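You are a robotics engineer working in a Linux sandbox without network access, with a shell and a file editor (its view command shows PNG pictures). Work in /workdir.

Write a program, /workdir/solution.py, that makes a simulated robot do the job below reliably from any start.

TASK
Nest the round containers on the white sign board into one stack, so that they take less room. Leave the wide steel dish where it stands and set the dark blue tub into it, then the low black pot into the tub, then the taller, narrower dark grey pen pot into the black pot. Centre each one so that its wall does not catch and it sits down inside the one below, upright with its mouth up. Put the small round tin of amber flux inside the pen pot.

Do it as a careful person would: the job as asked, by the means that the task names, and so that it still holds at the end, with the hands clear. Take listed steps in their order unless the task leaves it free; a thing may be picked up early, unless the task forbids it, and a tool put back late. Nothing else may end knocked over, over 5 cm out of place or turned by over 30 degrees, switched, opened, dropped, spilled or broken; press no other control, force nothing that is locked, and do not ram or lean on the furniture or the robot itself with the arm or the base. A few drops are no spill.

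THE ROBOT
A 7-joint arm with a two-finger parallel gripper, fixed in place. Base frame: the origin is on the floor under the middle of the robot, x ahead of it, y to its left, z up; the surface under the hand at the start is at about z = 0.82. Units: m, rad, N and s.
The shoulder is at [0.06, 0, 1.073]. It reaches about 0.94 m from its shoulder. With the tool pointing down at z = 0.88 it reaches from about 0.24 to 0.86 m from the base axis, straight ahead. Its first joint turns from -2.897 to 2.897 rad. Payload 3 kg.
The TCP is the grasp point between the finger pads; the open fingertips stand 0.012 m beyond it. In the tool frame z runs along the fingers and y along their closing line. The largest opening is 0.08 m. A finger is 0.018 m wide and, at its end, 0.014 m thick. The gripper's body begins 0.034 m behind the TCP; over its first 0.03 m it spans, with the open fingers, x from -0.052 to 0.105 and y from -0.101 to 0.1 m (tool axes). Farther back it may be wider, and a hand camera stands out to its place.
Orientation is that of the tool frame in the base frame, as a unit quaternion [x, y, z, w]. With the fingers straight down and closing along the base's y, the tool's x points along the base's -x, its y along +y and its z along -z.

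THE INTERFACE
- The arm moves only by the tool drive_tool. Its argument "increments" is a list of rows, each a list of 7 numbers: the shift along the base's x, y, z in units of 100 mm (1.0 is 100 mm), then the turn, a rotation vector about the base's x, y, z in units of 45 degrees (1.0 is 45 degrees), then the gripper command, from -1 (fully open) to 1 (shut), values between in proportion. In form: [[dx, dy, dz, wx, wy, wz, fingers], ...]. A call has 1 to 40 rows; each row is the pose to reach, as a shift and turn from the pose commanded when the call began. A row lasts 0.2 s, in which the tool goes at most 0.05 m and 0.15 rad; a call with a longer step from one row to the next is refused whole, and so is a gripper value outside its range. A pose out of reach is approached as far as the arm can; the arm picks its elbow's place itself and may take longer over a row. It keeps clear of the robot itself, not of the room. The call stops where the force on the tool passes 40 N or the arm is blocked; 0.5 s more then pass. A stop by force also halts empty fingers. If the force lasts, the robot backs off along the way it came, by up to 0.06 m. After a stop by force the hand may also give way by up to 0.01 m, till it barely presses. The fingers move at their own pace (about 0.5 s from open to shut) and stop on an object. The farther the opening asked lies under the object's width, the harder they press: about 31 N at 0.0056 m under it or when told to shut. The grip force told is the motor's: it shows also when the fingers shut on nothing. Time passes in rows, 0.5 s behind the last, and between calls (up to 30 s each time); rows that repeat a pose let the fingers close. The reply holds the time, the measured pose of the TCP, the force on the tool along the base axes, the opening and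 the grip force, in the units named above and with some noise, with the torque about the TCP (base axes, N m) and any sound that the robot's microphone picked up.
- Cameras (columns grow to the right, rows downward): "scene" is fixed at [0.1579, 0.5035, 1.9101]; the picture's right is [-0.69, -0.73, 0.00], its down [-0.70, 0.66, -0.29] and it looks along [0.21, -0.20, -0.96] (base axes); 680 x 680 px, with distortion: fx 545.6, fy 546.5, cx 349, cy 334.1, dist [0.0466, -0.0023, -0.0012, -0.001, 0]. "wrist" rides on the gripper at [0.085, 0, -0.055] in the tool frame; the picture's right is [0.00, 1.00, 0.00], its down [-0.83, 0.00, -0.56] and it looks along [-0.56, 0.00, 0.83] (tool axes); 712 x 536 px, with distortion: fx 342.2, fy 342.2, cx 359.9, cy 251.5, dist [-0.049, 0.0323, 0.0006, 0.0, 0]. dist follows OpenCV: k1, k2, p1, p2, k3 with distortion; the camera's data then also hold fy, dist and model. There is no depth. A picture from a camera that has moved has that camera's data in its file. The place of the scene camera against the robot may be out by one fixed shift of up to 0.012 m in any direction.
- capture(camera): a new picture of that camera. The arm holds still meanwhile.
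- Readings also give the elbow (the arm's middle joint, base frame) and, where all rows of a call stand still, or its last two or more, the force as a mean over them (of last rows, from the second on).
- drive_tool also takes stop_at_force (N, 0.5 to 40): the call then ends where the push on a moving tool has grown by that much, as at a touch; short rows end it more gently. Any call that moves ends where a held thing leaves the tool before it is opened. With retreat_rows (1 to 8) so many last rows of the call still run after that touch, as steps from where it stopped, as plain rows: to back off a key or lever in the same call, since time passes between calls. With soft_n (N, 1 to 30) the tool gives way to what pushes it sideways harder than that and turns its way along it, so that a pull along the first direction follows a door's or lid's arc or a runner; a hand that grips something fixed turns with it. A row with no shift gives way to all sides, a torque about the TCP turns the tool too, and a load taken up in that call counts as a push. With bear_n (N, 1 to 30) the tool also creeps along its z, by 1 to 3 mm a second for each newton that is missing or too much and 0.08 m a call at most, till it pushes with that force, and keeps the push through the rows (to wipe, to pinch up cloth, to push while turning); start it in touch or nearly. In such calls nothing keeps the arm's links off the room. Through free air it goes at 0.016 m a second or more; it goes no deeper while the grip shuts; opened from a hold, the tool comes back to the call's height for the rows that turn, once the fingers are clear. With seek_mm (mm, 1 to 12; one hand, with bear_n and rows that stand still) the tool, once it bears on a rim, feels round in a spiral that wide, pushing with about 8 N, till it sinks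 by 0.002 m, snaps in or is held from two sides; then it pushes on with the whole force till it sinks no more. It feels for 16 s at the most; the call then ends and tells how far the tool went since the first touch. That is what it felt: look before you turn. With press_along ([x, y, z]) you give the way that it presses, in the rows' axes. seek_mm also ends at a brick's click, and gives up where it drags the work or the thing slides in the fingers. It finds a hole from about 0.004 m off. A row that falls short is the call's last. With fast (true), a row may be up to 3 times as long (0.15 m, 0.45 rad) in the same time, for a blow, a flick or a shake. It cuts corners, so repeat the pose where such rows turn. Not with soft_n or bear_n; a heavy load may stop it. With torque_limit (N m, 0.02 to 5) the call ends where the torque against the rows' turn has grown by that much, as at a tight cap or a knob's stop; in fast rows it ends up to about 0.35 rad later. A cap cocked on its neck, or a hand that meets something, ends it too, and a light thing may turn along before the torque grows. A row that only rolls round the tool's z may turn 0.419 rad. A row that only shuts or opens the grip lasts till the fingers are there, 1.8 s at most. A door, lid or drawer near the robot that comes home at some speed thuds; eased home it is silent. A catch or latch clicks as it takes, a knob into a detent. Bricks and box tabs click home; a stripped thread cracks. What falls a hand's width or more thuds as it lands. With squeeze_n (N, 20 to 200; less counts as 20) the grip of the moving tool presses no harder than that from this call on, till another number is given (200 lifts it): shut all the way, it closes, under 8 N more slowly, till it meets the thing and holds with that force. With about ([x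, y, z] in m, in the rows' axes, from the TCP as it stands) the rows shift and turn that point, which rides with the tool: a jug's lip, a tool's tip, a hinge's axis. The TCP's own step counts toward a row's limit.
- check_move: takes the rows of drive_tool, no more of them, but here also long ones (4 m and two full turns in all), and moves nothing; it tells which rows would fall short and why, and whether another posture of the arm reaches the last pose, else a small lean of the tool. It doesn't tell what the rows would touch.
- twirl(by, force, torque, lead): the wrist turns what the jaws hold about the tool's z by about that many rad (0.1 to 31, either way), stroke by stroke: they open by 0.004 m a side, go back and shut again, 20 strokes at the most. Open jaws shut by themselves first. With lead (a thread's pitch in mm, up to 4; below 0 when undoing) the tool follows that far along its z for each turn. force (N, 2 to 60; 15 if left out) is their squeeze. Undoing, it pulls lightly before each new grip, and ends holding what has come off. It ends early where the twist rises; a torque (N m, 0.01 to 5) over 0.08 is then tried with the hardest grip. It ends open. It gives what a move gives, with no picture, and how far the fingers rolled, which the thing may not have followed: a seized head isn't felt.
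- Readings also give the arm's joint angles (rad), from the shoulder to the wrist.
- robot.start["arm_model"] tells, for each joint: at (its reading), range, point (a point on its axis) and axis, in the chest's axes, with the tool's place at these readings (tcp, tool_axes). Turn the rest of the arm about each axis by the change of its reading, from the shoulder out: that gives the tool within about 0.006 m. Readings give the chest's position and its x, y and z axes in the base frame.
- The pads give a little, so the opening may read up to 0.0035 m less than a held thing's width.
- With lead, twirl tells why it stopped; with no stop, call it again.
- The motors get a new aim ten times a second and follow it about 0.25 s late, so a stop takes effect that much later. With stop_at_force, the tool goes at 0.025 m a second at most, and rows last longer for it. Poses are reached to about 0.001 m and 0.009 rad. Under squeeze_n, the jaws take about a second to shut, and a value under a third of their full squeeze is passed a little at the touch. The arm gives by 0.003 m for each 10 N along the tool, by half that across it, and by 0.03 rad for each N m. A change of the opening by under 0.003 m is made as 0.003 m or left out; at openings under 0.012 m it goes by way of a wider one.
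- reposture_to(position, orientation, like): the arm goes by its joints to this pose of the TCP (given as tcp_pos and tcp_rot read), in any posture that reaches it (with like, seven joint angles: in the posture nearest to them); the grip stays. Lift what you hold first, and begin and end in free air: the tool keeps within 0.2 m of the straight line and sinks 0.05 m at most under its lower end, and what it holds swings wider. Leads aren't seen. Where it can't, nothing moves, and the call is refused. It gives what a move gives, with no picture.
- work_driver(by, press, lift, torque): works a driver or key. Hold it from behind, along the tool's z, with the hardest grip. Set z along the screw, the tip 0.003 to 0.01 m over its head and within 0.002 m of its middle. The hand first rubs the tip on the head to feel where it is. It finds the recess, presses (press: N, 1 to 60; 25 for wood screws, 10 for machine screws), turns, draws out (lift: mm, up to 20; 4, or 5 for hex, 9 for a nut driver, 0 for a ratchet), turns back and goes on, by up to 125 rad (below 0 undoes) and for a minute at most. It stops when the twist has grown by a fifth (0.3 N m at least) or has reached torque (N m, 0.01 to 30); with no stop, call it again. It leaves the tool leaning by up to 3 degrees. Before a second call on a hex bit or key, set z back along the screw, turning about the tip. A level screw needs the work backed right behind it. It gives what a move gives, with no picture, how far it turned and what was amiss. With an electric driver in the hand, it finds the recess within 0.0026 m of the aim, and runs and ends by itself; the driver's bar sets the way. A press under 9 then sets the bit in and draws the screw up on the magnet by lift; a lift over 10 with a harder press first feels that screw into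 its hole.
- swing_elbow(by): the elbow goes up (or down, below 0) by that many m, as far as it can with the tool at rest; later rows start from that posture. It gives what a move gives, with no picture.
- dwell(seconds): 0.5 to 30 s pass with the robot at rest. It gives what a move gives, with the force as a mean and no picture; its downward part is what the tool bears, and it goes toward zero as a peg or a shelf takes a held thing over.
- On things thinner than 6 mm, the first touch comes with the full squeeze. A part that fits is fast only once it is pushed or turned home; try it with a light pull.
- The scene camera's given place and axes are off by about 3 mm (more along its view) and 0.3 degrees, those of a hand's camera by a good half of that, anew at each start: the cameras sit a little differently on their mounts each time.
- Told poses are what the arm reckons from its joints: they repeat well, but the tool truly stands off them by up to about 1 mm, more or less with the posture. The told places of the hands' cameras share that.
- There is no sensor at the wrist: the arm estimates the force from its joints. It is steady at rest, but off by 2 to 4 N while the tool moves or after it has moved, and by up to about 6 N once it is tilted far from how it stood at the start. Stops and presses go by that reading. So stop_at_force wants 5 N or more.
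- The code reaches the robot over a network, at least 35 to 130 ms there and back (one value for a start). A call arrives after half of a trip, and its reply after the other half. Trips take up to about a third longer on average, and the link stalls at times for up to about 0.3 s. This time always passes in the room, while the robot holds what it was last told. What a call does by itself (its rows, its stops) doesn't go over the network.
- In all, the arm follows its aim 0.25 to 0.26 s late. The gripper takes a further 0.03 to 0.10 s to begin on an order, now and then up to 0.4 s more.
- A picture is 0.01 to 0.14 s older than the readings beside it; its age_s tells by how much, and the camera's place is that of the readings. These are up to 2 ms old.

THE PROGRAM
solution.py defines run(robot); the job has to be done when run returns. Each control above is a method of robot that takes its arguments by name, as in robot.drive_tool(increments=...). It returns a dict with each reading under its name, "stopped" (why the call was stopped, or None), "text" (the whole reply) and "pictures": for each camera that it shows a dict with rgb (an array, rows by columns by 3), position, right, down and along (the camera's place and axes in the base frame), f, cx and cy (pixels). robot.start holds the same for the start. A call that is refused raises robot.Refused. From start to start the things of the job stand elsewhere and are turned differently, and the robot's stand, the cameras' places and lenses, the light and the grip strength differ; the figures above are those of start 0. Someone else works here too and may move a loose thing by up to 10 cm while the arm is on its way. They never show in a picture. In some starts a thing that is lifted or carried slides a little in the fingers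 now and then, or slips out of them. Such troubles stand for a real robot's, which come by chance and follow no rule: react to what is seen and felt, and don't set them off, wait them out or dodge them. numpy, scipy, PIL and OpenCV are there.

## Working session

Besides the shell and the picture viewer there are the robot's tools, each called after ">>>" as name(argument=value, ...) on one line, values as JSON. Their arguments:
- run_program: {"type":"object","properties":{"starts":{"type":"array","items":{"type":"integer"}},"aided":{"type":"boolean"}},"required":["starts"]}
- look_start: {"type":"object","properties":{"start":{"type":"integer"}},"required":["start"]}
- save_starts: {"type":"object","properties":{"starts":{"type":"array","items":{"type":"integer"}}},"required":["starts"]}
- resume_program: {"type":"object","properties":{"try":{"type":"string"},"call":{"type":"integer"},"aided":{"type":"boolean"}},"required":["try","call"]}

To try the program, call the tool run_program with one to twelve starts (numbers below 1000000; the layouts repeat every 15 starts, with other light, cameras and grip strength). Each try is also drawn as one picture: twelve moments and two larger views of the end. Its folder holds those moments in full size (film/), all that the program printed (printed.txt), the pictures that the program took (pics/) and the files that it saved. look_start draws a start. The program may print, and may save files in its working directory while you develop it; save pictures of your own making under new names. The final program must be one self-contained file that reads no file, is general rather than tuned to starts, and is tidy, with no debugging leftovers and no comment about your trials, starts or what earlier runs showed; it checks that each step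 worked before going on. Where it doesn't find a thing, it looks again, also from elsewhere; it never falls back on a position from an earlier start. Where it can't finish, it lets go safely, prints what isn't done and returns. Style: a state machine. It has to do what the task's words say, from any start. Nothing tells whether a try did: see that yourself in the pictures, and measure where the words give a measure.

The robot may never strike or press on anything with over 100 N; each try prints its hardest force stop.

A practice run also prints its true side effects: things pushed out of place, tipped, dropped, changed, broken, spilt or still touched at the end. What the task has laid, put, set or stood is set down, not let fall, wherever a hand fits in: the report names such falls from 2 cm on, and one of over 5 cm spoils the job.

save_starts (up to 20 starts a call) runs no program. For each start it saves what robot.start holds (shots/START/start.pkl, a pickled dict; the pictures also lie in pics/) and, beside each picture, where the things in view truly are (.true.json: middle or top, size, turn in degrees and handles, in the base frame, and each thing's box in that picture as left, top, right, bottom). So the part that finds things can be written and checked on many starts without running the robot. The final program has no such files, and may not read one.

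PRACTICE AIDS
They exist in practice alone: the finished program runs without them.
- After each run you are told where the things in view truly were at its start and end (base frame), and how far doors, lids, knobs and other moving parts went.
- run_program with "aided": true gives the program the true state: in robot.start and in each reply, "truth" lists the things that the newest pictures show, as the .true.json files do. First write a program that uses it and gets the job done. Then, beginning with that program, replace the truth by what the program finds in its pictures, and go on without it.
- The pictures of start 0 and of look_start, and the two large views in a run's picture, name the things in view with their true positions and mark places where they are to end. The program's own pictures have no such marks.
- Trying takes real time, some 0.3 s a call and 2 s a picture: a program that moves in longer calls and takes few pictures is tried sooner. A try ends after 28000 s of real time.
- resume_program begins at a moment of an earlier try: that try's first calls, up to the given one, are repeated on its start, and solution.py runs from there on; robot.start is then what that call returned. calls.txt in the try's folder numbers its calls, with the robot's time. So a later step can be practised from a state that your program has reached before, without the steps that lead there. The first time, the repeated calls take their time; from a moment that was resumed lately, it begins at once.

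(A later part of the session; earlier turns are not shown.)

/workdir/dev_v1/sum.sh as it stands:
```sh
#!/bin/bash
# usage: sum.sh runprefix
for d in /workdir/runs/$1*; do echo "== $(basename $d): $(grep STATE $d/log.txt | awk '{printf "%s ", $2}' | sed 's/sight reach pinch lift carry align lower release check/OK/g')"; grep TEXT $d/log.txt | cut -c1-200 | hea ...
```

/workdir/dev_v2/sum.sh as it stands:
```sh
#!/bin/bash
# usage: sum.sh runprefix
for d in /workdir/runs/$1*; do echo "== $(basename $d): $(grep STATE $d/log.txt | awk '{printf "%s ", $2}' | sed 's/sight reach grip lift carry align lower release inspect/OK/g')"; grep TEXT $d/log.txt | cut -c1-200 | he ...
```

```bash
cd /workdir; wc -l dev/*.py; cat dev/build.sh dev/drop.sh dev/sum.sh
```

```text
   31 dev/base.py
   12 dev/cam.py
   34 dev/lib.py
  406 dev/p1_vision.py
  236 dev/p2_motion.py
  502 dev/p3_job.py
   19 dev/p8_drop.py
   63 dev/p9_dev.py
    5 dev/sub.py
   42 dev/t_bundle.py
    9 dev/t_cal.py
   18 dev/t_colour.py
   24 dev/t_detect.py
   28 dev/t_fit.py
   18 dev/t_lying.py
   10 dev/t_lying2.py
   13 dev/t_slide.py
 1470 total
#!/bin/bash
cd /workdir
cat dev/p1_vision.py dev/p2_motion.py dev/p3_job.py > solution.py
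[ "$1" = final ] || cat dev/p9_dev.py >> solution.py
python3 -m py_compile solution.py && rm -rf __pycache__ && echo built
#!/bin/bash
# usage: drop.sh seed lo hi kinds
cd /workdir; dev/build.sh; echo "DROP_SEED=$1; DROP_SPAN=($2,$3); DROP_KINDS='$4'" >> solution.py; cat dev/p8_drop.py >> solution.py
#!/bin/bash
# usage: sum.sh runprefix
for d in /workdir/runs/$1*; do echo "== $(basename $d): $(grep -E 'STATE|DROP' $d/log.txt | awk '{printf "%s ", ($1=="DROP" ? "*DROP*" : $2)}' | sed 's/reach grip lift carry align lower release inspect/ok/g; s/sight ok/OK/g; s/reach grip lift carry/../g; s/recover inspect/rec/g')"; grep TEXT $d/log.txt | grep -v "thud\|stops so far" | cut -c1-200 | head -3; grep STOP $d/log.txt | grep -v "changed by as much" | sed 's/.*STOP/  STOP/' | head -4; done
```

```bash
cd /workdir; cat dev/p1_vision.py
```

```text
"""Nest a tub, a black pot and a pen pot in a steel dish, and put a tin of flux in the pen pot.

Each thing is found by its round rim and pinched by its wall. Just before it is set down, the hand
camera measures both the held rim and the rim that is to take it.
"""
from dataclasses import dataclass, field, replace
from enum import Enum, auto
from itertools import islice

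import cv2
import numpy as np
from scipy.optimize import least_squares
from scipy.spatial.transform import Rotation

BOARD_Z = 0.82
WORKSPACE = np.array([0.3, 0.15]), 0.8   # its middle and half its width
UP = np.array([0.0, 0.0, 1.0])
SHOULDER = np.array([0.06, 0.0, 1.073])
FINGERTIP = 0.012
OFFSETS = np.arange(-60, 60.1, 0.5)   # pixels across an edge, at which it is looked for
SPOKES_PER_PIECE = 5

# The side of a finger that faces the hand camera: its tool x, and its edges as (from the pad, tool z) twice.
FINGER_FACE = 0.009
FINGER_EDGES = ((0.009, -0.0045, 0.009, 0.0075), (0.014, -0.0045, 0.014, 0.007), (0.002, 0.0092, 0.008, 0.0092),
                (0.003, -0.0058, 0.007, -0.0058), (0.016, -0.007, 0.0235, -0.019), (0.0085, -0.007, 0.0155, -0.019))


# ---------------------------------------------------------------- the things

@dataclass(frozen=True)
class Edge:
    """A round edge that shows in pictures. Its far and its near side lie at these depths under the top."""
    radius: float
    far: float
    near: float
    amber: bool = False        # it shows by its colour, not by its brightness


@dataclass(frozen=True)
class Kind:
    """A round container. Lengths are in m, angles in rad."""
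    name: str
    height: float
    radius: float              # outside, at the mouth
    foot_radius: float
    edges: tuple = field(compare=False)
    seat: float = 0.0          # how far its top stands over the top of the one that it is nested in
    held_width: float = 0.005  # what the fingers close on
    pinch_radius: float = 0.0  # the middle of the wall where it is pinched; 0 if it is taken across
    pinch_depth: float = 0.0   # how far the fingertips reach down the wall
    wall_lean: float = 0.0     # the wall's outward slope there
    sag: float = 0.0           # how much lower it may come to hang if it slides in the fingers
    rock: float = 0.0          # its tilt as it is set down, which keeps the outer finger off the rim below


DISH = Kind("steel dish", 0.042, 0.075, 0.066, (Edge(0.0744, 0.0, 0.0),))
TUB = Kind("blue tub", 0.047, 0.070, 0.054, (Edge(0.0694, -0.001, -0.0015),),
           0.019, 0.004, 0.0655, 0.023, 0.3, 0.04, 0.1)
POT = Kind("black pot", 0.054, 0.050, 0.038, (Edge(0.0495, 0.001, 0.001),),
           0.011, 0.004, 0.0465, 0.022, 0.25, 0.02, 0.17)
PEN_POT = Kind("pen pot", 0.098, 0.040, 0.040,
               (Edge(0.0405, 0.0, 0.0061), Edge(0.0378, 0.0065, 0.0), Edge(0.0407, 0.0874, 0.0957)),
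               0.069, 0.005, 0.038, 0.026, 0.0, 0.01)
TIN = Kind("tin of flux", 0.016, 0.026, 0.026, (Edge(0.0226, 0.0022, 0.0, True), Edge(0.0259, 0.0, 0.0158)),
           -0.078, 0.05, 0.0, 0.014, 0.0, 0.005)
UPTURNED_TIN = replace(TIN, edges=TIN.edges[1:])
KINDS = (DISH, TUB, POT, PEN_POT, TIN)


@dataclass(frozen=True)
class Thing:
    """A container at a place: the middle of its mouth, and the way that the mouth faces."""
    kind: Kind
    top: np.ndarray
    axis: np.ndarray

    @property
    def foot(self):
        return self.top - self.axis * self.kind.height

    @property
    def middle(self):
        return self.top - self.axis * self.kind.height / 2

    @property
    def tilt(self):
        return float(np.arccos(np.clip(self.axis[2], -1, 1)))

    def moved(self, rot, shift):
        return Thing(self.kind, rot @ self.top + shift, rot @ self.axis)

    def edge_points(self, eye, out):
        """Points on the edges that show from this eye, at the given spokes; shaped (edge, spoke, 3)."""
        points = []
        for edge in self.kind.edges:
            from_below = (self.top - eye) @ self.axis > (edge.far + edge.near) / 2
            is_far = (out @ (self.top - eye) > -edge.radius) != from_below
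            points.append(self.top + out * edge.radius - np.outer(np.where(is_far, edge.far, edge.near), self.axis))
        return np.array(points)

    def outline(self):
        """Points round the mouth and round the foot."""
        out = spokes(self.axis, 24)
        return np.vstack([self.top + out * self.kind.radius, self.foot + out * self.kind.foot_radius])


def unit(v):
    return v / np.maximum(np.linalg.norm(v, axis=-1, keepdims=True), 1e-12)


def spokes(axis, count):
    """Unit vectors spread evenly round an axis."""
    a = unit(np.cross([0.0, 1.0, 0.0] if abs(axis[1]) < 0.9 else UP, axis))
    angles = np.arange(count)[:, None] * 2 * np.pi / count
    return np.cos(angles) * a + np.sin(angles) * np.cross(axis, a)


def turn(rotvec):
    return Rotation.from_rotvec(rotvec).as_matrix()


def lattice(*axes):
    """All combinations of the given values, one to a row."""
    return np.stack(np.meshgrid(*axes, indexing="ij"), -1).reshape(-1, len(axes))


# ---------------------------------------------------------------- pictures

class View:
    """A picture with its camera, and a mask of the pixels that are not hidden by the hand or its load."""

    def __init__(self, picture, shift=0.0):
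        self.position = np.asarray(picture["position"], float) + shift
        self.axes = np.array([picture["right"], picture["down"], picture["along"]], float)
        self.focal = np.array([picture["f"], picture.get("fy", picture["f"])], float)
        self.centre = np.array([picture["cx"], picture["cy"]], float)
        self.dist = picture.get("dist", np.zeros(5))
        rgb = cv2.GaussianBlur(np.asarray(picture["rgb"], np.float32), (0, 0), 0.7)
        grey = rgb.mean(2)
        white = np.median(rgb[grey >= np.percentile(grey, 70)], axis=0)
        self.rgb = rgb / white
        self.grey = self.rgb.mean(2)
        red, blue = self.rgb[..., 0], self.rgb[..., 2]
        self.warmth = (red - blue) / (red + blue + 0.1)
        self.free = np.ones(grey.shape, np.float32)

    def project(self, points):
        local = (points - self.position) @ self.axes.T
        flat = np.clip(local[..., :2] / np.maximum(local[..., 2:], 1e-4), -3, 3)
        x, y = flat[..., 0], flat[..., 1]
        k1, k2, p1, p2, k3 = self.dist
        r2 = x * x + y * y
        gain = 1 + r2 * (k1 + r2 * (k2 + r2 * k3))
        bent = np.stack([x * gain + 2 * p1 * x * y + p2 * (r2 + 2 * x * x),
                         y * gain + 2 * p2 * x * y + p1 * (r2 + 2 * y * y)], -1)
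        return bent * self.focal + self.centre

    def hide(self, points):
        """Mask the convex body that these points span."""
        hull = cv2.convexHull(np.clip(self.project(points), -5000, 5000).astype(np.int32))
        cv2.fillConvexPoly(self.free, hull, 0)
        cv2.polylines(self.free, [hull], True, 0, 7)

    def hide_arm(self, reading):
        """Mask the arm, as a chain of thick links from the shoulder to the tool."""
        tcp = np.array(reading["tcp_pos"])
        back = -Rotation.from_quat(reading["tcp_rot"]).as_matrix()[:, 2]
        chain = [SHOULDER - 0.35 * UP, SHOULDER, np.array(reading["elbow"]), tcp + 0.25 * back, tcp + 0.08 * back]
        ball = unit(lattice(*[np.linspace(-1, 1, 4)] * 3)) * 0.09
        for a, b in zip(chain, chain[1:]):
            self.hide(np.vstack([a + ball, b + ball]))

    def shades(self, edge):
        """The image in which such an edge shows best."""
        return self.warmth * 2 if edge.amber else np.log(self.grey + 0.1)

    def seen(self, image, points):
        """The image's values at those of the points that are in plain view."""
        pixels = self.project(points)
        return sample(image, pixels)[sample(self.free, pixels) > 0.99]


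def sample(image, pixels):
    """The image's values at pixel places of any shape; zero outside the image."""
    rows = pixels.reshape(-1, pixels.shape[-2], 2).astype(np.float32)
    values = cv2.remap(image, rows, None, cv2.INTER_LINEAR)
    return values.reshape(pixels.shape[:-1] + image.shape[2:])


def slopes(image):
    return np.dstack([cv2.Sobel(image, cv2.CV_32F, 1, 0), cv2.Sobel(image, cv2.CV_32F, 0, 1)]) / 8


def grain(image, faint):
    """The direction of the image's edges as a doubled angle, near full length where their slope is not faint."""
    gx, gy = np.moveaxis(slopes(image), -1, 0)
    return np.dstack([gx * gx - gy * gy, 2 * gx * gy]) / (gx * gx + gy * gy + faint ** 2)[..., None]


def rings(view, image, middle, axis, radii):
    """The image's values on rings round a middle, as far as they are in plain view."""
    return view.seen(image, np.vstack([middle + spokes(axis, 48) * radius for radius in radii]))


def has_its_colour(view, thing):
    """Whether the inside of a rim has the colour of this kind of thing."""
    kind, rim = thing.kind, thing.kind.edges[0]
    wall = rings(view, view.warmth, thing.top, thing.axis, rim.radius * np.array([0.75, 0.82, 0.89]))
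    grey, warmth = (rings(view, image, thing.top, thing.axis, rim.radius * np.array([0.2, 0.4, 0.6, 0.78]))
                    for image in (view.grey, view.warmth))
    if min(len(wall), len(grey)) < 50:
        return False
    if kind == DISH:
        return np.median(grey) > 0.12 and np.mean(warmth < -0.12) < 0.1
    if kind == TUB:
        return np.mean(wall < -0.1) > 0.3 and np.median(grey) < 0.5
    if kind == POT:
        return np.percentile(grey, 80) < 0.25
    if kind == PEN_POT:
        return np.percentile(grey, 85) > 0.08
    return np.median(warmth) > 0.15 if rim.amber else np.median(grey) > 0.15


def stands_on_board(view, thing):
    """Whether the white board shows all round a thing, and a pen pot has its dark floor."""
    halo = rings(view, view.grey, thing.top, UP, [thing.kind.radius + 0.007])
    board = rings(view, view.grey, np.array([*thing.top[:2], BOARD_Z]), UP, (0.095, 0.115))
    floor = rings(view, view.grey, thing.foot, UP, (0.01, 0.02, 0.028))
    if min(len(halo), len(board), len(floor)) < 15:
        return False
    white = np.percentile(board, 80)
    return (white > 0.45 and np.percentile(halo, 75) > 0.4 * white
            and (thing.kind != PEN_POT or np.percentile(floor, 80) < 0.6 * white))


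def level_grid(middle, reach, cell, level):
    steps = np.arange(-reach, reach, cell)
    xs, ys = np.meshgrid(middle[0] + steps, middle[1] + steps)
    return np.dstack([xs, ys, np.full_like(xs, level)])


def peaks_of(score, grid, least):
    """The places within the arm's reach where a score has a peak; the highest first."""
    span = np.linalg.norm((grid - SHOULDER)[..., :2], axis=2)
    peaks = (score >= cv2.dilate(score, np.ones((15, 15)))) & (score > least) & (span > 0.2) & (span < 1.0)
    return grid[peaks][np.argsort(-score[peaks])]


def ring_map(view, image, grid, radius):
    """For each place of a level grid, how well the picture's edges follow a ring round it, from 0 to 1."""
    cell, pixels = grid[0, 1, 0] - grid[0, 0, 0], view.project(grid)
    free = cv2.erode(sample(view.free, pixels), np.ones((5, 5))) > 0.99
    edges = (grain(sample(image, pixels), 12 * cell) * free[..., None]).astype(np.float32)
    half = int(radius / cell) + 5
    u, v = np.meshgrid(*[np.arange(-half, half + 1, dtype=np.float32)] * 2)
    ring = np.exp(-0.5 * ((np.hypot(u, v) * cell - radius) / 0.0015) ** 2)
    ring, angle = ring / ring.sum(), 2 * np.arctan2(v, u)
    return sum(cv2.filter2D(edges[..., i], -1, ring * wave(angle), borderType=cv2.BORDER_CONSTANT)
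               for i, wave in enumerate((np.cos, np.sin)))


def detect(view, kind, level, middle, reach):
    """Upright things of a kind's size and colour with their tops at a level, near a middle; the clearest first."""
    rim, image = kind.edges[0], view.shades(kind.edges[0])
    depth = (rim.far + rim.near) / 2
    grid = level_grid(middle, reach + kind.radius, 0.002 if reach > 0.3 else 0.001, level)
    score = ring_map(view, image, grid - UP * depth, rim.radius - 0.0007)
    if kind == PEN_POT:
        foot = ring_map(view, image, grid - UP * (kind.height - depth), kind.foot_radius)
        score = (score + cv2.dilate(foot, np.ones((3, 3)))) / 2
    things = (Thing(kind, top, UP) for top in peaks_of(score, grid, 0.45))
    return [thing for thing in things if has_its_colour(view, thing)]


def detect_askew(view, kind, middle, floors):
    """Likely poses of a thing near a middle, at any tilt and with its lowest point at one of the floors."""
    rim = kind.edges[0]
    edges = grain(cv2.GaussianBlur(view.shades(rim), (0, 0), 1.2), 0.01) * view.free[..., None]
    edges = cv2.GaussianBlur(edges, (0, 0), 2.5).astype(np.float32)
    alike = [edge.amber == rim.amber for edge in kind.edges]
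    places, found = level_grid(middle, 0.09, 0.004, 0.0).reshape(-1, 1, 3), []
    tilts = [(tilt, floors, 1 + int(32 * np.sin(tilt))) for tilt in np.arange(0, 0.95, 0.15)]
    for tilt, levels, count in tilts + [(np.pi / 2, [BOARD_Z], 90)] * (kind == PEN_POT):
        for side in spokes(UP, count):
            axis = UP * np.cos(tilt) + side * np.sin(tilt)
            for level in levels:
                tops = places + UP * (level + kind.height * np.cos(tilt) + kind.foot_radius * np.sin(tilt))
                tops += side * kind.height / 2 * np.sin(tilt)
                model = Thing(kind, tops.mean((0, 1)), axis)
                pixels = view.project(tops[:, None] + model.edge_points(view.position, spokes(axis, 24))[alike] - model.top)
                tx, ty = np.moveaxis(unit(np.roll(pixels, 1, 2) - np.roll(pixels, -1, 2)), -1, 0)
                score = np.sum(sample(edges, pixels) * np.stack([ty * ty - tx * tx, -2 * tx * ty], -1), axis=(1, 2, 3))
                found.append((score.max(), Thing(kind, tops[score.argmax(), 0], axis)))
    things = (thing for _, thing in sorted(found, key=lambda pair: -pair[0]))
    return list(islice((thing for thing in things if has_its_colour(view, thing)), 10))


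def detect_changes(before, now):
    """Places on the board where a fixed camera shows edges that it didn't show before; the clearest first."""
    old, new = (np.linalg.norm(slopes(np.log(view.grey + 0.1)), axis=2) for view in (before, now))
    fresh = np.clip(new - 1.5 * cv2.dilate(old, np.ones((3, 3))) - 0.01, 0, 0.04) * before.free * now.free
    board = cv2.blur(before.grey, (41, 41)) > 0.5
    grid = level_grid(*WORKSPACE, 0.008, BOARD_Z + 0.02)
    return peaks_of(sample(cv2.GaussianBlur(fresh, (0, 0), 10) * board, now.project(grid)), grid, 0.001)


def edge_pixels(view, thing, out):
    """Where the thing's edges show at the given spokes, and their outward normals, each shaped (edge, spoke, 2)."""
    points = thing.edge_points(view.position, out)
    pixels = view.project(points)
    normals = unit(view.project(points + 1e-4 * np.cross(thing.axis, out)) - pixels)[..., ::-1] * [1, -1]
    return pixels, normals * np.sign(np.sum(normals * (pixels - pixels.mean(1, keepdims=True)), (1, 2), keepdims=True))


def edge_scans(view, thing, out):
    """The picture's slope along the normal of each piece of edge, and how clear its peaks are, from 0 to 1."""
    pixels, normals = edge_pixels(view, thing, out)
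    scans = pixels[:, :, None] + normals[:, :, None] * OFFSETS[:, None]
    pieces = (-1, SPOKES_PER_PIECE, len(OFFSETS))
    rises, peaks = [], []
    for edge, scan in zip(thing.kind.edges, scans):
        profile = sample(view.warmth if edge.amber else view.grey, scan).reshape(pieces).mean(1)
        free = cv2.erode(sample(view.free, scan).reshape(pieces).min(1), np.ones((1, 7))) > 0.99
        rise = np.gradient(cv2.GaussianBlur(profile, (9, 1), 1.2), OFFSETS, axis=1)
        rise = (np.maximum(-rise, 0) if edge.amber else np.abs(rise)) * free
        faint = 0.03 if edge.amber else 0.004 + 0.04 * cv2.blur(profile, (17, 1))
        rises.append(rise)
        peaks.append(((rise > np.roll(rise, 1, 1)) & (rise >= np.roll(rise, -1, 1))) * rise / (rise + faint))
    return np.vstack(rises), np.vstack(peaks).astype(np.float32)


def nearest_edges(view, thing, out):
    """For each piece of edge, the offset of the nearest clear edge in the picture, and how far to trust it."""
    rise, peaks = edge_scans(view, thing, out)
    weight = peaks * np.exp(-0.5 * (OFFSETS / 1.5) ** 2)
    rows, at = np.arange(len(weight)), np.clip(weight.argmax(1), 1, len(OFFSETS) - 2)
    before, peak, after = (rise[rows, at + k] for k in (-1, 0, 1))
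    offset = OFFSETS[at] + 0.25 * np.clip((after - before) / np.maximum(2 * peak - before - after, 1e-9), -1, 1)
    return offset, np.where(weight[rows, at] > 0.12, peaks[rows, at], 0)


def fit_rim(view, guess, pivot, spread):
    """Fit a thing's round edges to the picture.

    The guess may be off by a shift and by a tilt about the pivot; spread gives the usual size of
    each (x, y, z, tilt). Returns the fitted thing and the share of its visible edges that were found.
    """
    spread = np.array([*spread, spread[-1]], float)
    tilt_axes = spokes(guess.axis, 4)[:2]
    first_spokes = spokes(guess.axis, 72 * SPOKES_PER_PIECE)

    def posed(x):
        rot = turn((x[3:] * spread[3:]) @ tilt_axes)
        thing = Thing(guess.kind, pivot + rot @ (guess.top - pivot) + x[:3] * spread[:3], rot @ guess.axis)
        return thing, first_spokes @ rot.T

    def linearised(x):
        """The middles of the pieces of edge, and how each unknown moves them along their normals."""
        thing, out = posed(x)
        out = out[SPOKES_PER_PIECE // 2::SPOKES_PER_PIECE]
        pixels, normals = (a.reshape(-1, 2) for a in edge_pixels(view, thing, out))
        moves = []
        for step in np.eye(5) * 0.02:
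            thing, out = posed(x + step)
            moved = edge_pixels(view, thing, out[SPOKES_PER_PIECE // 2::SPOKES_PER_PIECE])[0].reshape(-1, 2)
            moves.append(np.sum((moved - pixels) * normals, -1) / 0.02)
        return pixels, np.array(moves)

    x, cloud = np.zeros(5), np.vstack([np.zeros(5), np.random.default_rng(0).normal(size=(20000, 5))])
    for size, blur in ((1.3, 2.5), (0.5, 1.6), (0.15, 1.0)):
        peaks = edge_scans(view, *posed(x))[1]
        near = np.max([np.roll(peaks, k, 1) * np.exp(-0.5 * (k * 0.5 / blur) ** 2) for k in range(-12, 13)], axis=0)
        index = np.rint((size * cloud @ linearised(x)[1] - OFFSETS[0]) * 2).astype(int).clip(0, len(OFFSETS) - 1)
        votes = near[np.arange(len(near)), index].sum(1)
        x = x + size * cloud[np.argmax(votes - 0.15 * np.sum((x + size * cloud) ** 2, 1))]

    for _ in range(3):
        offset, trust = nearest_edges(view, *posed(x))
        pixels, moves = linearised(x)
        step = least_squares(lambda d: np.r_[np.arcsinh((d @ moves - offset) / 0.4) * trust, x + d], np.zeros(5)).x
        x = x + step
    found = (trust > 0.25) & (np.abs(step @ moves - offset) < 1.0)
    visible = sample(view.free, pixels[None]) > 0.99
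    return posed(x)[0], float(found.sum() / max(visible.sum(), visible.size / 4))


def camera_shift(view, position, rot, opening):
    """How far the hand camera sits off its told place (tool axes), and how clearly the fingers show it."""
    lines = [np.linspace([FINGER_FACE, side * (opening / 2 + u0), z0], [FINGER_FACE, side * (opening / 2 + u1), z1], 8)
             for side in (-1, 1) for u0, z0, u1, z1 in FINGER_EDGES]
    points, along = np.vstack(lines), np.vstack([np.gradient(line, axis=0) for line in lines])

    def pixels(local):
        return view.project(position + local @ rot.T)

    normal = unit(pixels(points + along) - pixels(points))[:, ::-1] * [1, -1]
    gradient = slopes(cv2.GaussianBlur(view.grey, (0, 0), 0.6))
    best = np.zeros(3)
    for step, count in ((0.0006, 13), (0.00025, 4), (0.00008, 4)):
        trials = best + lattice(*[np.arange(-count, count + 1) * step] * 3)
        rise = np.sum(sample(gradient, pixels(points - trials[:, None])) * normal, -1)
        rise = np.abs(rise.reshape(len(trials), len(lines), -1).mean(2))
        score = np.mean(rise / (rise + 0.02), axis=1)
        best = trials[np.argmax(score)]
    return best, float(score.max())
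```

```bash
cd /workdir; cat dev/p2_motion.py
```

```text
# ---------------------------------------------------------------- the hand and the arm

DOWN = np.diag([-1.0, 1.0, -1.0])
BODY = lattice(np.linspace(-0.052, 0.105, 9), np.linspace(-0.101, 0.101, 11), [-0.034, -0.064, -0.11])
PAD = 0.008   # from the middle of a finger's pad to its tip
CLUTTER = 0.02   # the height of other things on the board
UPPER_ARM, FOREARM = 0.3266, 0.3928
HEADINGS = np.radians(np.arange(-90, 181, 10))   # of the hand against its bearing, which the wrist allows


@dataclass(frozen=True)
class Pose:
    """The tool's place and axes in the base frame."""
    position: np.ndarray
    rot: np.ndarray

    def carry(self, local):
        return self.position + local @ self.rot.T

    def shifted(self, shift):
        return Pose(self.position + shift, self.rot)

    def at_height(self, z):
        return self.shifted(UP * (z - self.position[2]))

    def backed(self, distance):
        return self.shifted(-distance * self.rot[:, 2])

    def polar(self):
        """Bearing and distance from the shoulder, height, and heading, pitch and roll against that bearing."""
        bearing = bearing_of(self.position)
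        heading, pitch, roll = Rotation.from_matrix(turn(-bearing * UP) @ self.rot @ DOWN).as_euler("ZYX")
        heading = (heading + 2.3) % (2 * np.pi) - 2.3
        return np.array([bearing, span_of(self.position), self.position[2], heading, pitch, roll])

    @staticmethod
    def from_polar(bearing, span, z, *angles):
        position = np.array([SHOULDER[0] + span * np.cos(bearing), SHOULDER[1] + span * np.sin(bearing), z])
        return Pose(position, turn(bearing * UP) @ Rotation.from_euler("ZYX", angles).as_matrix() @ DOWN)


def bearing_of(point):
    return float(np.arctan2(point[1] - SHOULDER[1], point[0] - SHOULDER[0]))


def span_of(point):
    return float(np.linalg.norm((point - SHOULDER)[:2]))


def gap_between(a, b):
    """The level distance between two points."""
    return float(np.linalg.norm((a - b)[:2]))


def turn_onto(a, b):
    """The smallest rotation that takes one unit vector to another."""
    return turn(unit(np.cross(a, b)) * np.arccos(np.clip(a @ b, -1, 1)))


def finger(side, opening):
    """The corners of a finger, in tool axes."""
    profile = ((0, FINGERTIP), (0.014, FINGERTIP), (0.014, -0.004), (0, -0.004), (0.025, -0.019), (0.025, -0.036),
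               (0.008, -0.036))
    return np.array([[x, side * (opening / 2 + u), z] for x in (-0.01, 0.01) for u, z in profile])


def fingers(opening):
    return np.vstack([finger(-1, opening), finger(1, opening)])


def finger_skin(opening):
    """Closely set points on both fingers, in tool axes."""
    profiles = [finger(side, opening).reshape(2, -1, 3) for side in (-1, 1)]
    return np.vstack([np.linspace(p, np.roll(p, 1, axis=1), 5).reshape(-1, 3) for p in profiles])


def clearance(points, things, hollow=False):
    """The least distance from these points to the board and to the things, taken as full or as open."""
    least = points[:, 2].min() - BOARD_Z
    for thing in things:
        kind, offset = thing.kind, points - thing.foot
        along = offset @ thing.axis
        wall = np.interp(along, (0, kind.height), (kind.foot_radius, kind.radius))
        beside = np.linalg.norm(offset - along[:, None] * thing.axis, axis=1) - wall
        beside = np.abs(beside + 0.003) - 0.003 if hollow else beside
        least = min(least, np.maximum(beside, np.abs(along - kind.height / 2) - kind.height / 2).min())
    return float(least)


def rise_over(points, things, margin):
    """How far these points have to rise to pass over the things, and over flat clutter on the board."""
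    rise = BOARD_Z + CLUTTER + margin - points[:, 2].min()
    for thing in things:
        outline = thing.outline()
        extent = np.linalg.norm((outline - thing.middle)[:, :2], axis=1).max()
        over = np.linalg.norm((points - thing.middle)[:, :2], axis=1) < extent + 0.035
        rise = np.max(outline[:, 2].max() + margin - points[over, 2], initial=rise)
    return max(rise, 0.0)


def strain(pose):
    """How awkward a pose is for the arm: near 0 when easy, infinite when out of reach."""
    tool = pose.rot[:, 2]
    ray = pose.position - SHOULDER
    wrist = ray - 0.207 * tool - 0.088 * unit(ray - tool * (ray @ tool))
    stretch = np.linalg.norm(wrist)
    heading = pose.polar()[3]
    if not (0.22 < stretch < 0.714 and HEADINGS[0] - 0.1 < heading < HEADINGS[-1] + 0.1):
        return np.inf
    line = wrist / stretch
    dip = np.arccos((FOREARM ** 2 + stretch ** 2 - UPPER_ARM ** 2) / (2 * FOREARM * stretch)) + 0.21
    forearm = line * np.cos(dip) - unit(UP - line * line[2]) * np.sin(dip)
    bend = np.arccos(np.clip(forearm @ tool, -1, 1))
    return (max(stretch - 0.68, 0) / 0.02) ** 2 + (max(0.32 - stretch, 0) / 0.05) ** 2 \
        + (max(0.6 - bend, 0) / 0.2) ** 2 + 0.05 * heading ** 2


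def awkwardness(pose, others):
    """The arm's strain, plus a price for bringing the hand's body near to anything."""
    gap = clearance(pose.carry(BODY), others)
    return np.inf if gap < 0.004 else strain(pose) + (max(0.03 - gap, 0) / 0.012) ** 2


@dataclass(frozen=True)
class Grasp:
    """A way to take a thing: by the wall to one side of its middle (-1 or 1 along the tool's y), or across it (0)."""
    heading: float
    side: int
    depth: float   # how far the fingertips reach down
    pitch: float   # about the fingers' closing line
    lean: float    # outward, beyond the wall's own slope

    def pose(self, thing):
        kind = thing.kind
        level = turn_onto(UP, thing.axis) @ turn(self.heading * UP) @ DOWN
        outward = self.side * level[:, 1]
        square = turn(np.cross(thing.axis, outward) * (kind.wall_lean + self.lean)) @ level
        rot = turn(square[:, 1] * self.pitch) @ square
        corner = PAD * np.cos(self.pitch) + FINGER_FACE * abs(np.sin(self.pitch))
        pad = thing.top + outward * kind.pinch_radius + square[:, 2] * (self.depth - corner)
        return Pose(pad - rot[:, 2] * (FINGERTIP - PAD), rot)


def look_pose(point, distance, heading):
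    """A pose that points the fingers at a point from this distance, leaning where it lies far out or close in."""
    lean = np.interp(span_of(point), (0.2, 0.33, 0.68, 0.95), (-0.4, 0.0, 0.0, 0.6))
    rot = turn(bearing_of(point) * UP) @ turn([0, -lean, 0]) @ turn(heading * UP) @ DOWN
    return Pose(point, rot).backed(distance)


def rows_between(a, b, step):
    """How many rows it takes from one pose to another, at this step each."""
    return max(np.linalg.norm(b.position - a.position) / step, Rotation.from_matrix(b.rot @ a.rot.T).magnitude() / 0.11)


def between(a, b, share):
    spin = Rotation.from_matrix(b.rot @ a.rot.T).as_rotvec()
    return Pose(a.position + (b.position - a.position) * share, turn(spin * share) @ a.rot)


def arc(start, goal):
    """Poses on a way round the robot's base, which keeps the arm clear of itself and the wrist within its range."""
    return [Pose.from_polar(*values) for values in np.linspace(start.polar(), goal.polar(), 41)]


class Arm:
    """The robot's controls in terms of poses and openings."""

    def __init__(self, robot):
        self.robot = robot
        self.reading = robot.start
        self.command = -1.0
        self.camera_shift = np.zeros(3)

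    @property
    def pose(self):
        return Pose(np.array(self.reading["tcp_pos"], float), Rotation.from_quat(self.reading["tcp_rot"]).as_matrix())

    @property
    def opening(self):
        return self.reading["width"]

    def is_at(self, pose):
        here = self.pose
        return (np.linalg.norm(here.position - pose.position) < 0.005
                and Rotation.from_matrix(here.rot @ pose.rot.T).magnitude() < 0.05)

    def rows(self, poses):
        here = self.pose
        return [[*((p.position - here.position) * 10).tolist(),
                 *(Rotation.from_matrix(p.rot @ here.rot.T).as_rotvec() * 4 / np.pi).tolist(), self.command]
                for p in poses]

    def follow(self, poses, **options):
        """Drive through the poses; False if the robot stopped short."""
        for first in range(0, len(poses), 40):
            self.reading = self.robot.drive_tool(increments=self.rows(poses[first:first + 40]), **options)
            if self.reading["stopped"]:
                return False
        return True

    def trace(self, way, step=0.03, **options):
        """Go through the poses in straight lines, so far each row at the most."""
        way = [self.pose] + way
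        marks = np.cumsum([0] + [rows_between(a, b, step) + 1e-6 for a, b in zip(way, way[1:])])
        places = np.interp(np.linspace(0, marks[-1], int(marks[-1]) + 2)[1:], marks, np.arange(len(way)))
        legs = np.minimum(places.astype(int), len(way) - 2)
        return self.follow([between(way[i], way[i + 1], place - i) for i, place in zip(legs, places)], **options)

    def slide(self, goal, step=0.03, **options):
        return self.trace([goal], step, **options)

    def set_opening(self, opening):
        self.command = float(1 - opening / 0.04)

    def grip(self, opening):
        self.set_opening(opening)
        self.follow([self.pose] * 3)

    def hand_view(self, picture=None):
        """A picture from the hand camera, with the hand masked."""
        pose = self.pose
        view = View(picture or self.robot.capture(camera="wrist")["pictures"]["wrist"], pose.rot @ self.camera_shift)
        for side in (-1, 1):
            view.hide(pose.carry(finger(side, self.opening)))
        view.hide(pose.carry(lattice([-0.03, 0.02], [-0.1, 0.1], [-0.036])))
        return view

    def scene_view(self, picture=None):
        """A picture from the scene camera, with the arm masked."""
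        view = View(picture or self.robot.capture(camera="scene")["pictures"]["scene"])
        view.hide_arm(self.reading)
        view.hide(self.pose.carry(np.vstack([BODY, fingers(self.opening)])))
        return view
```

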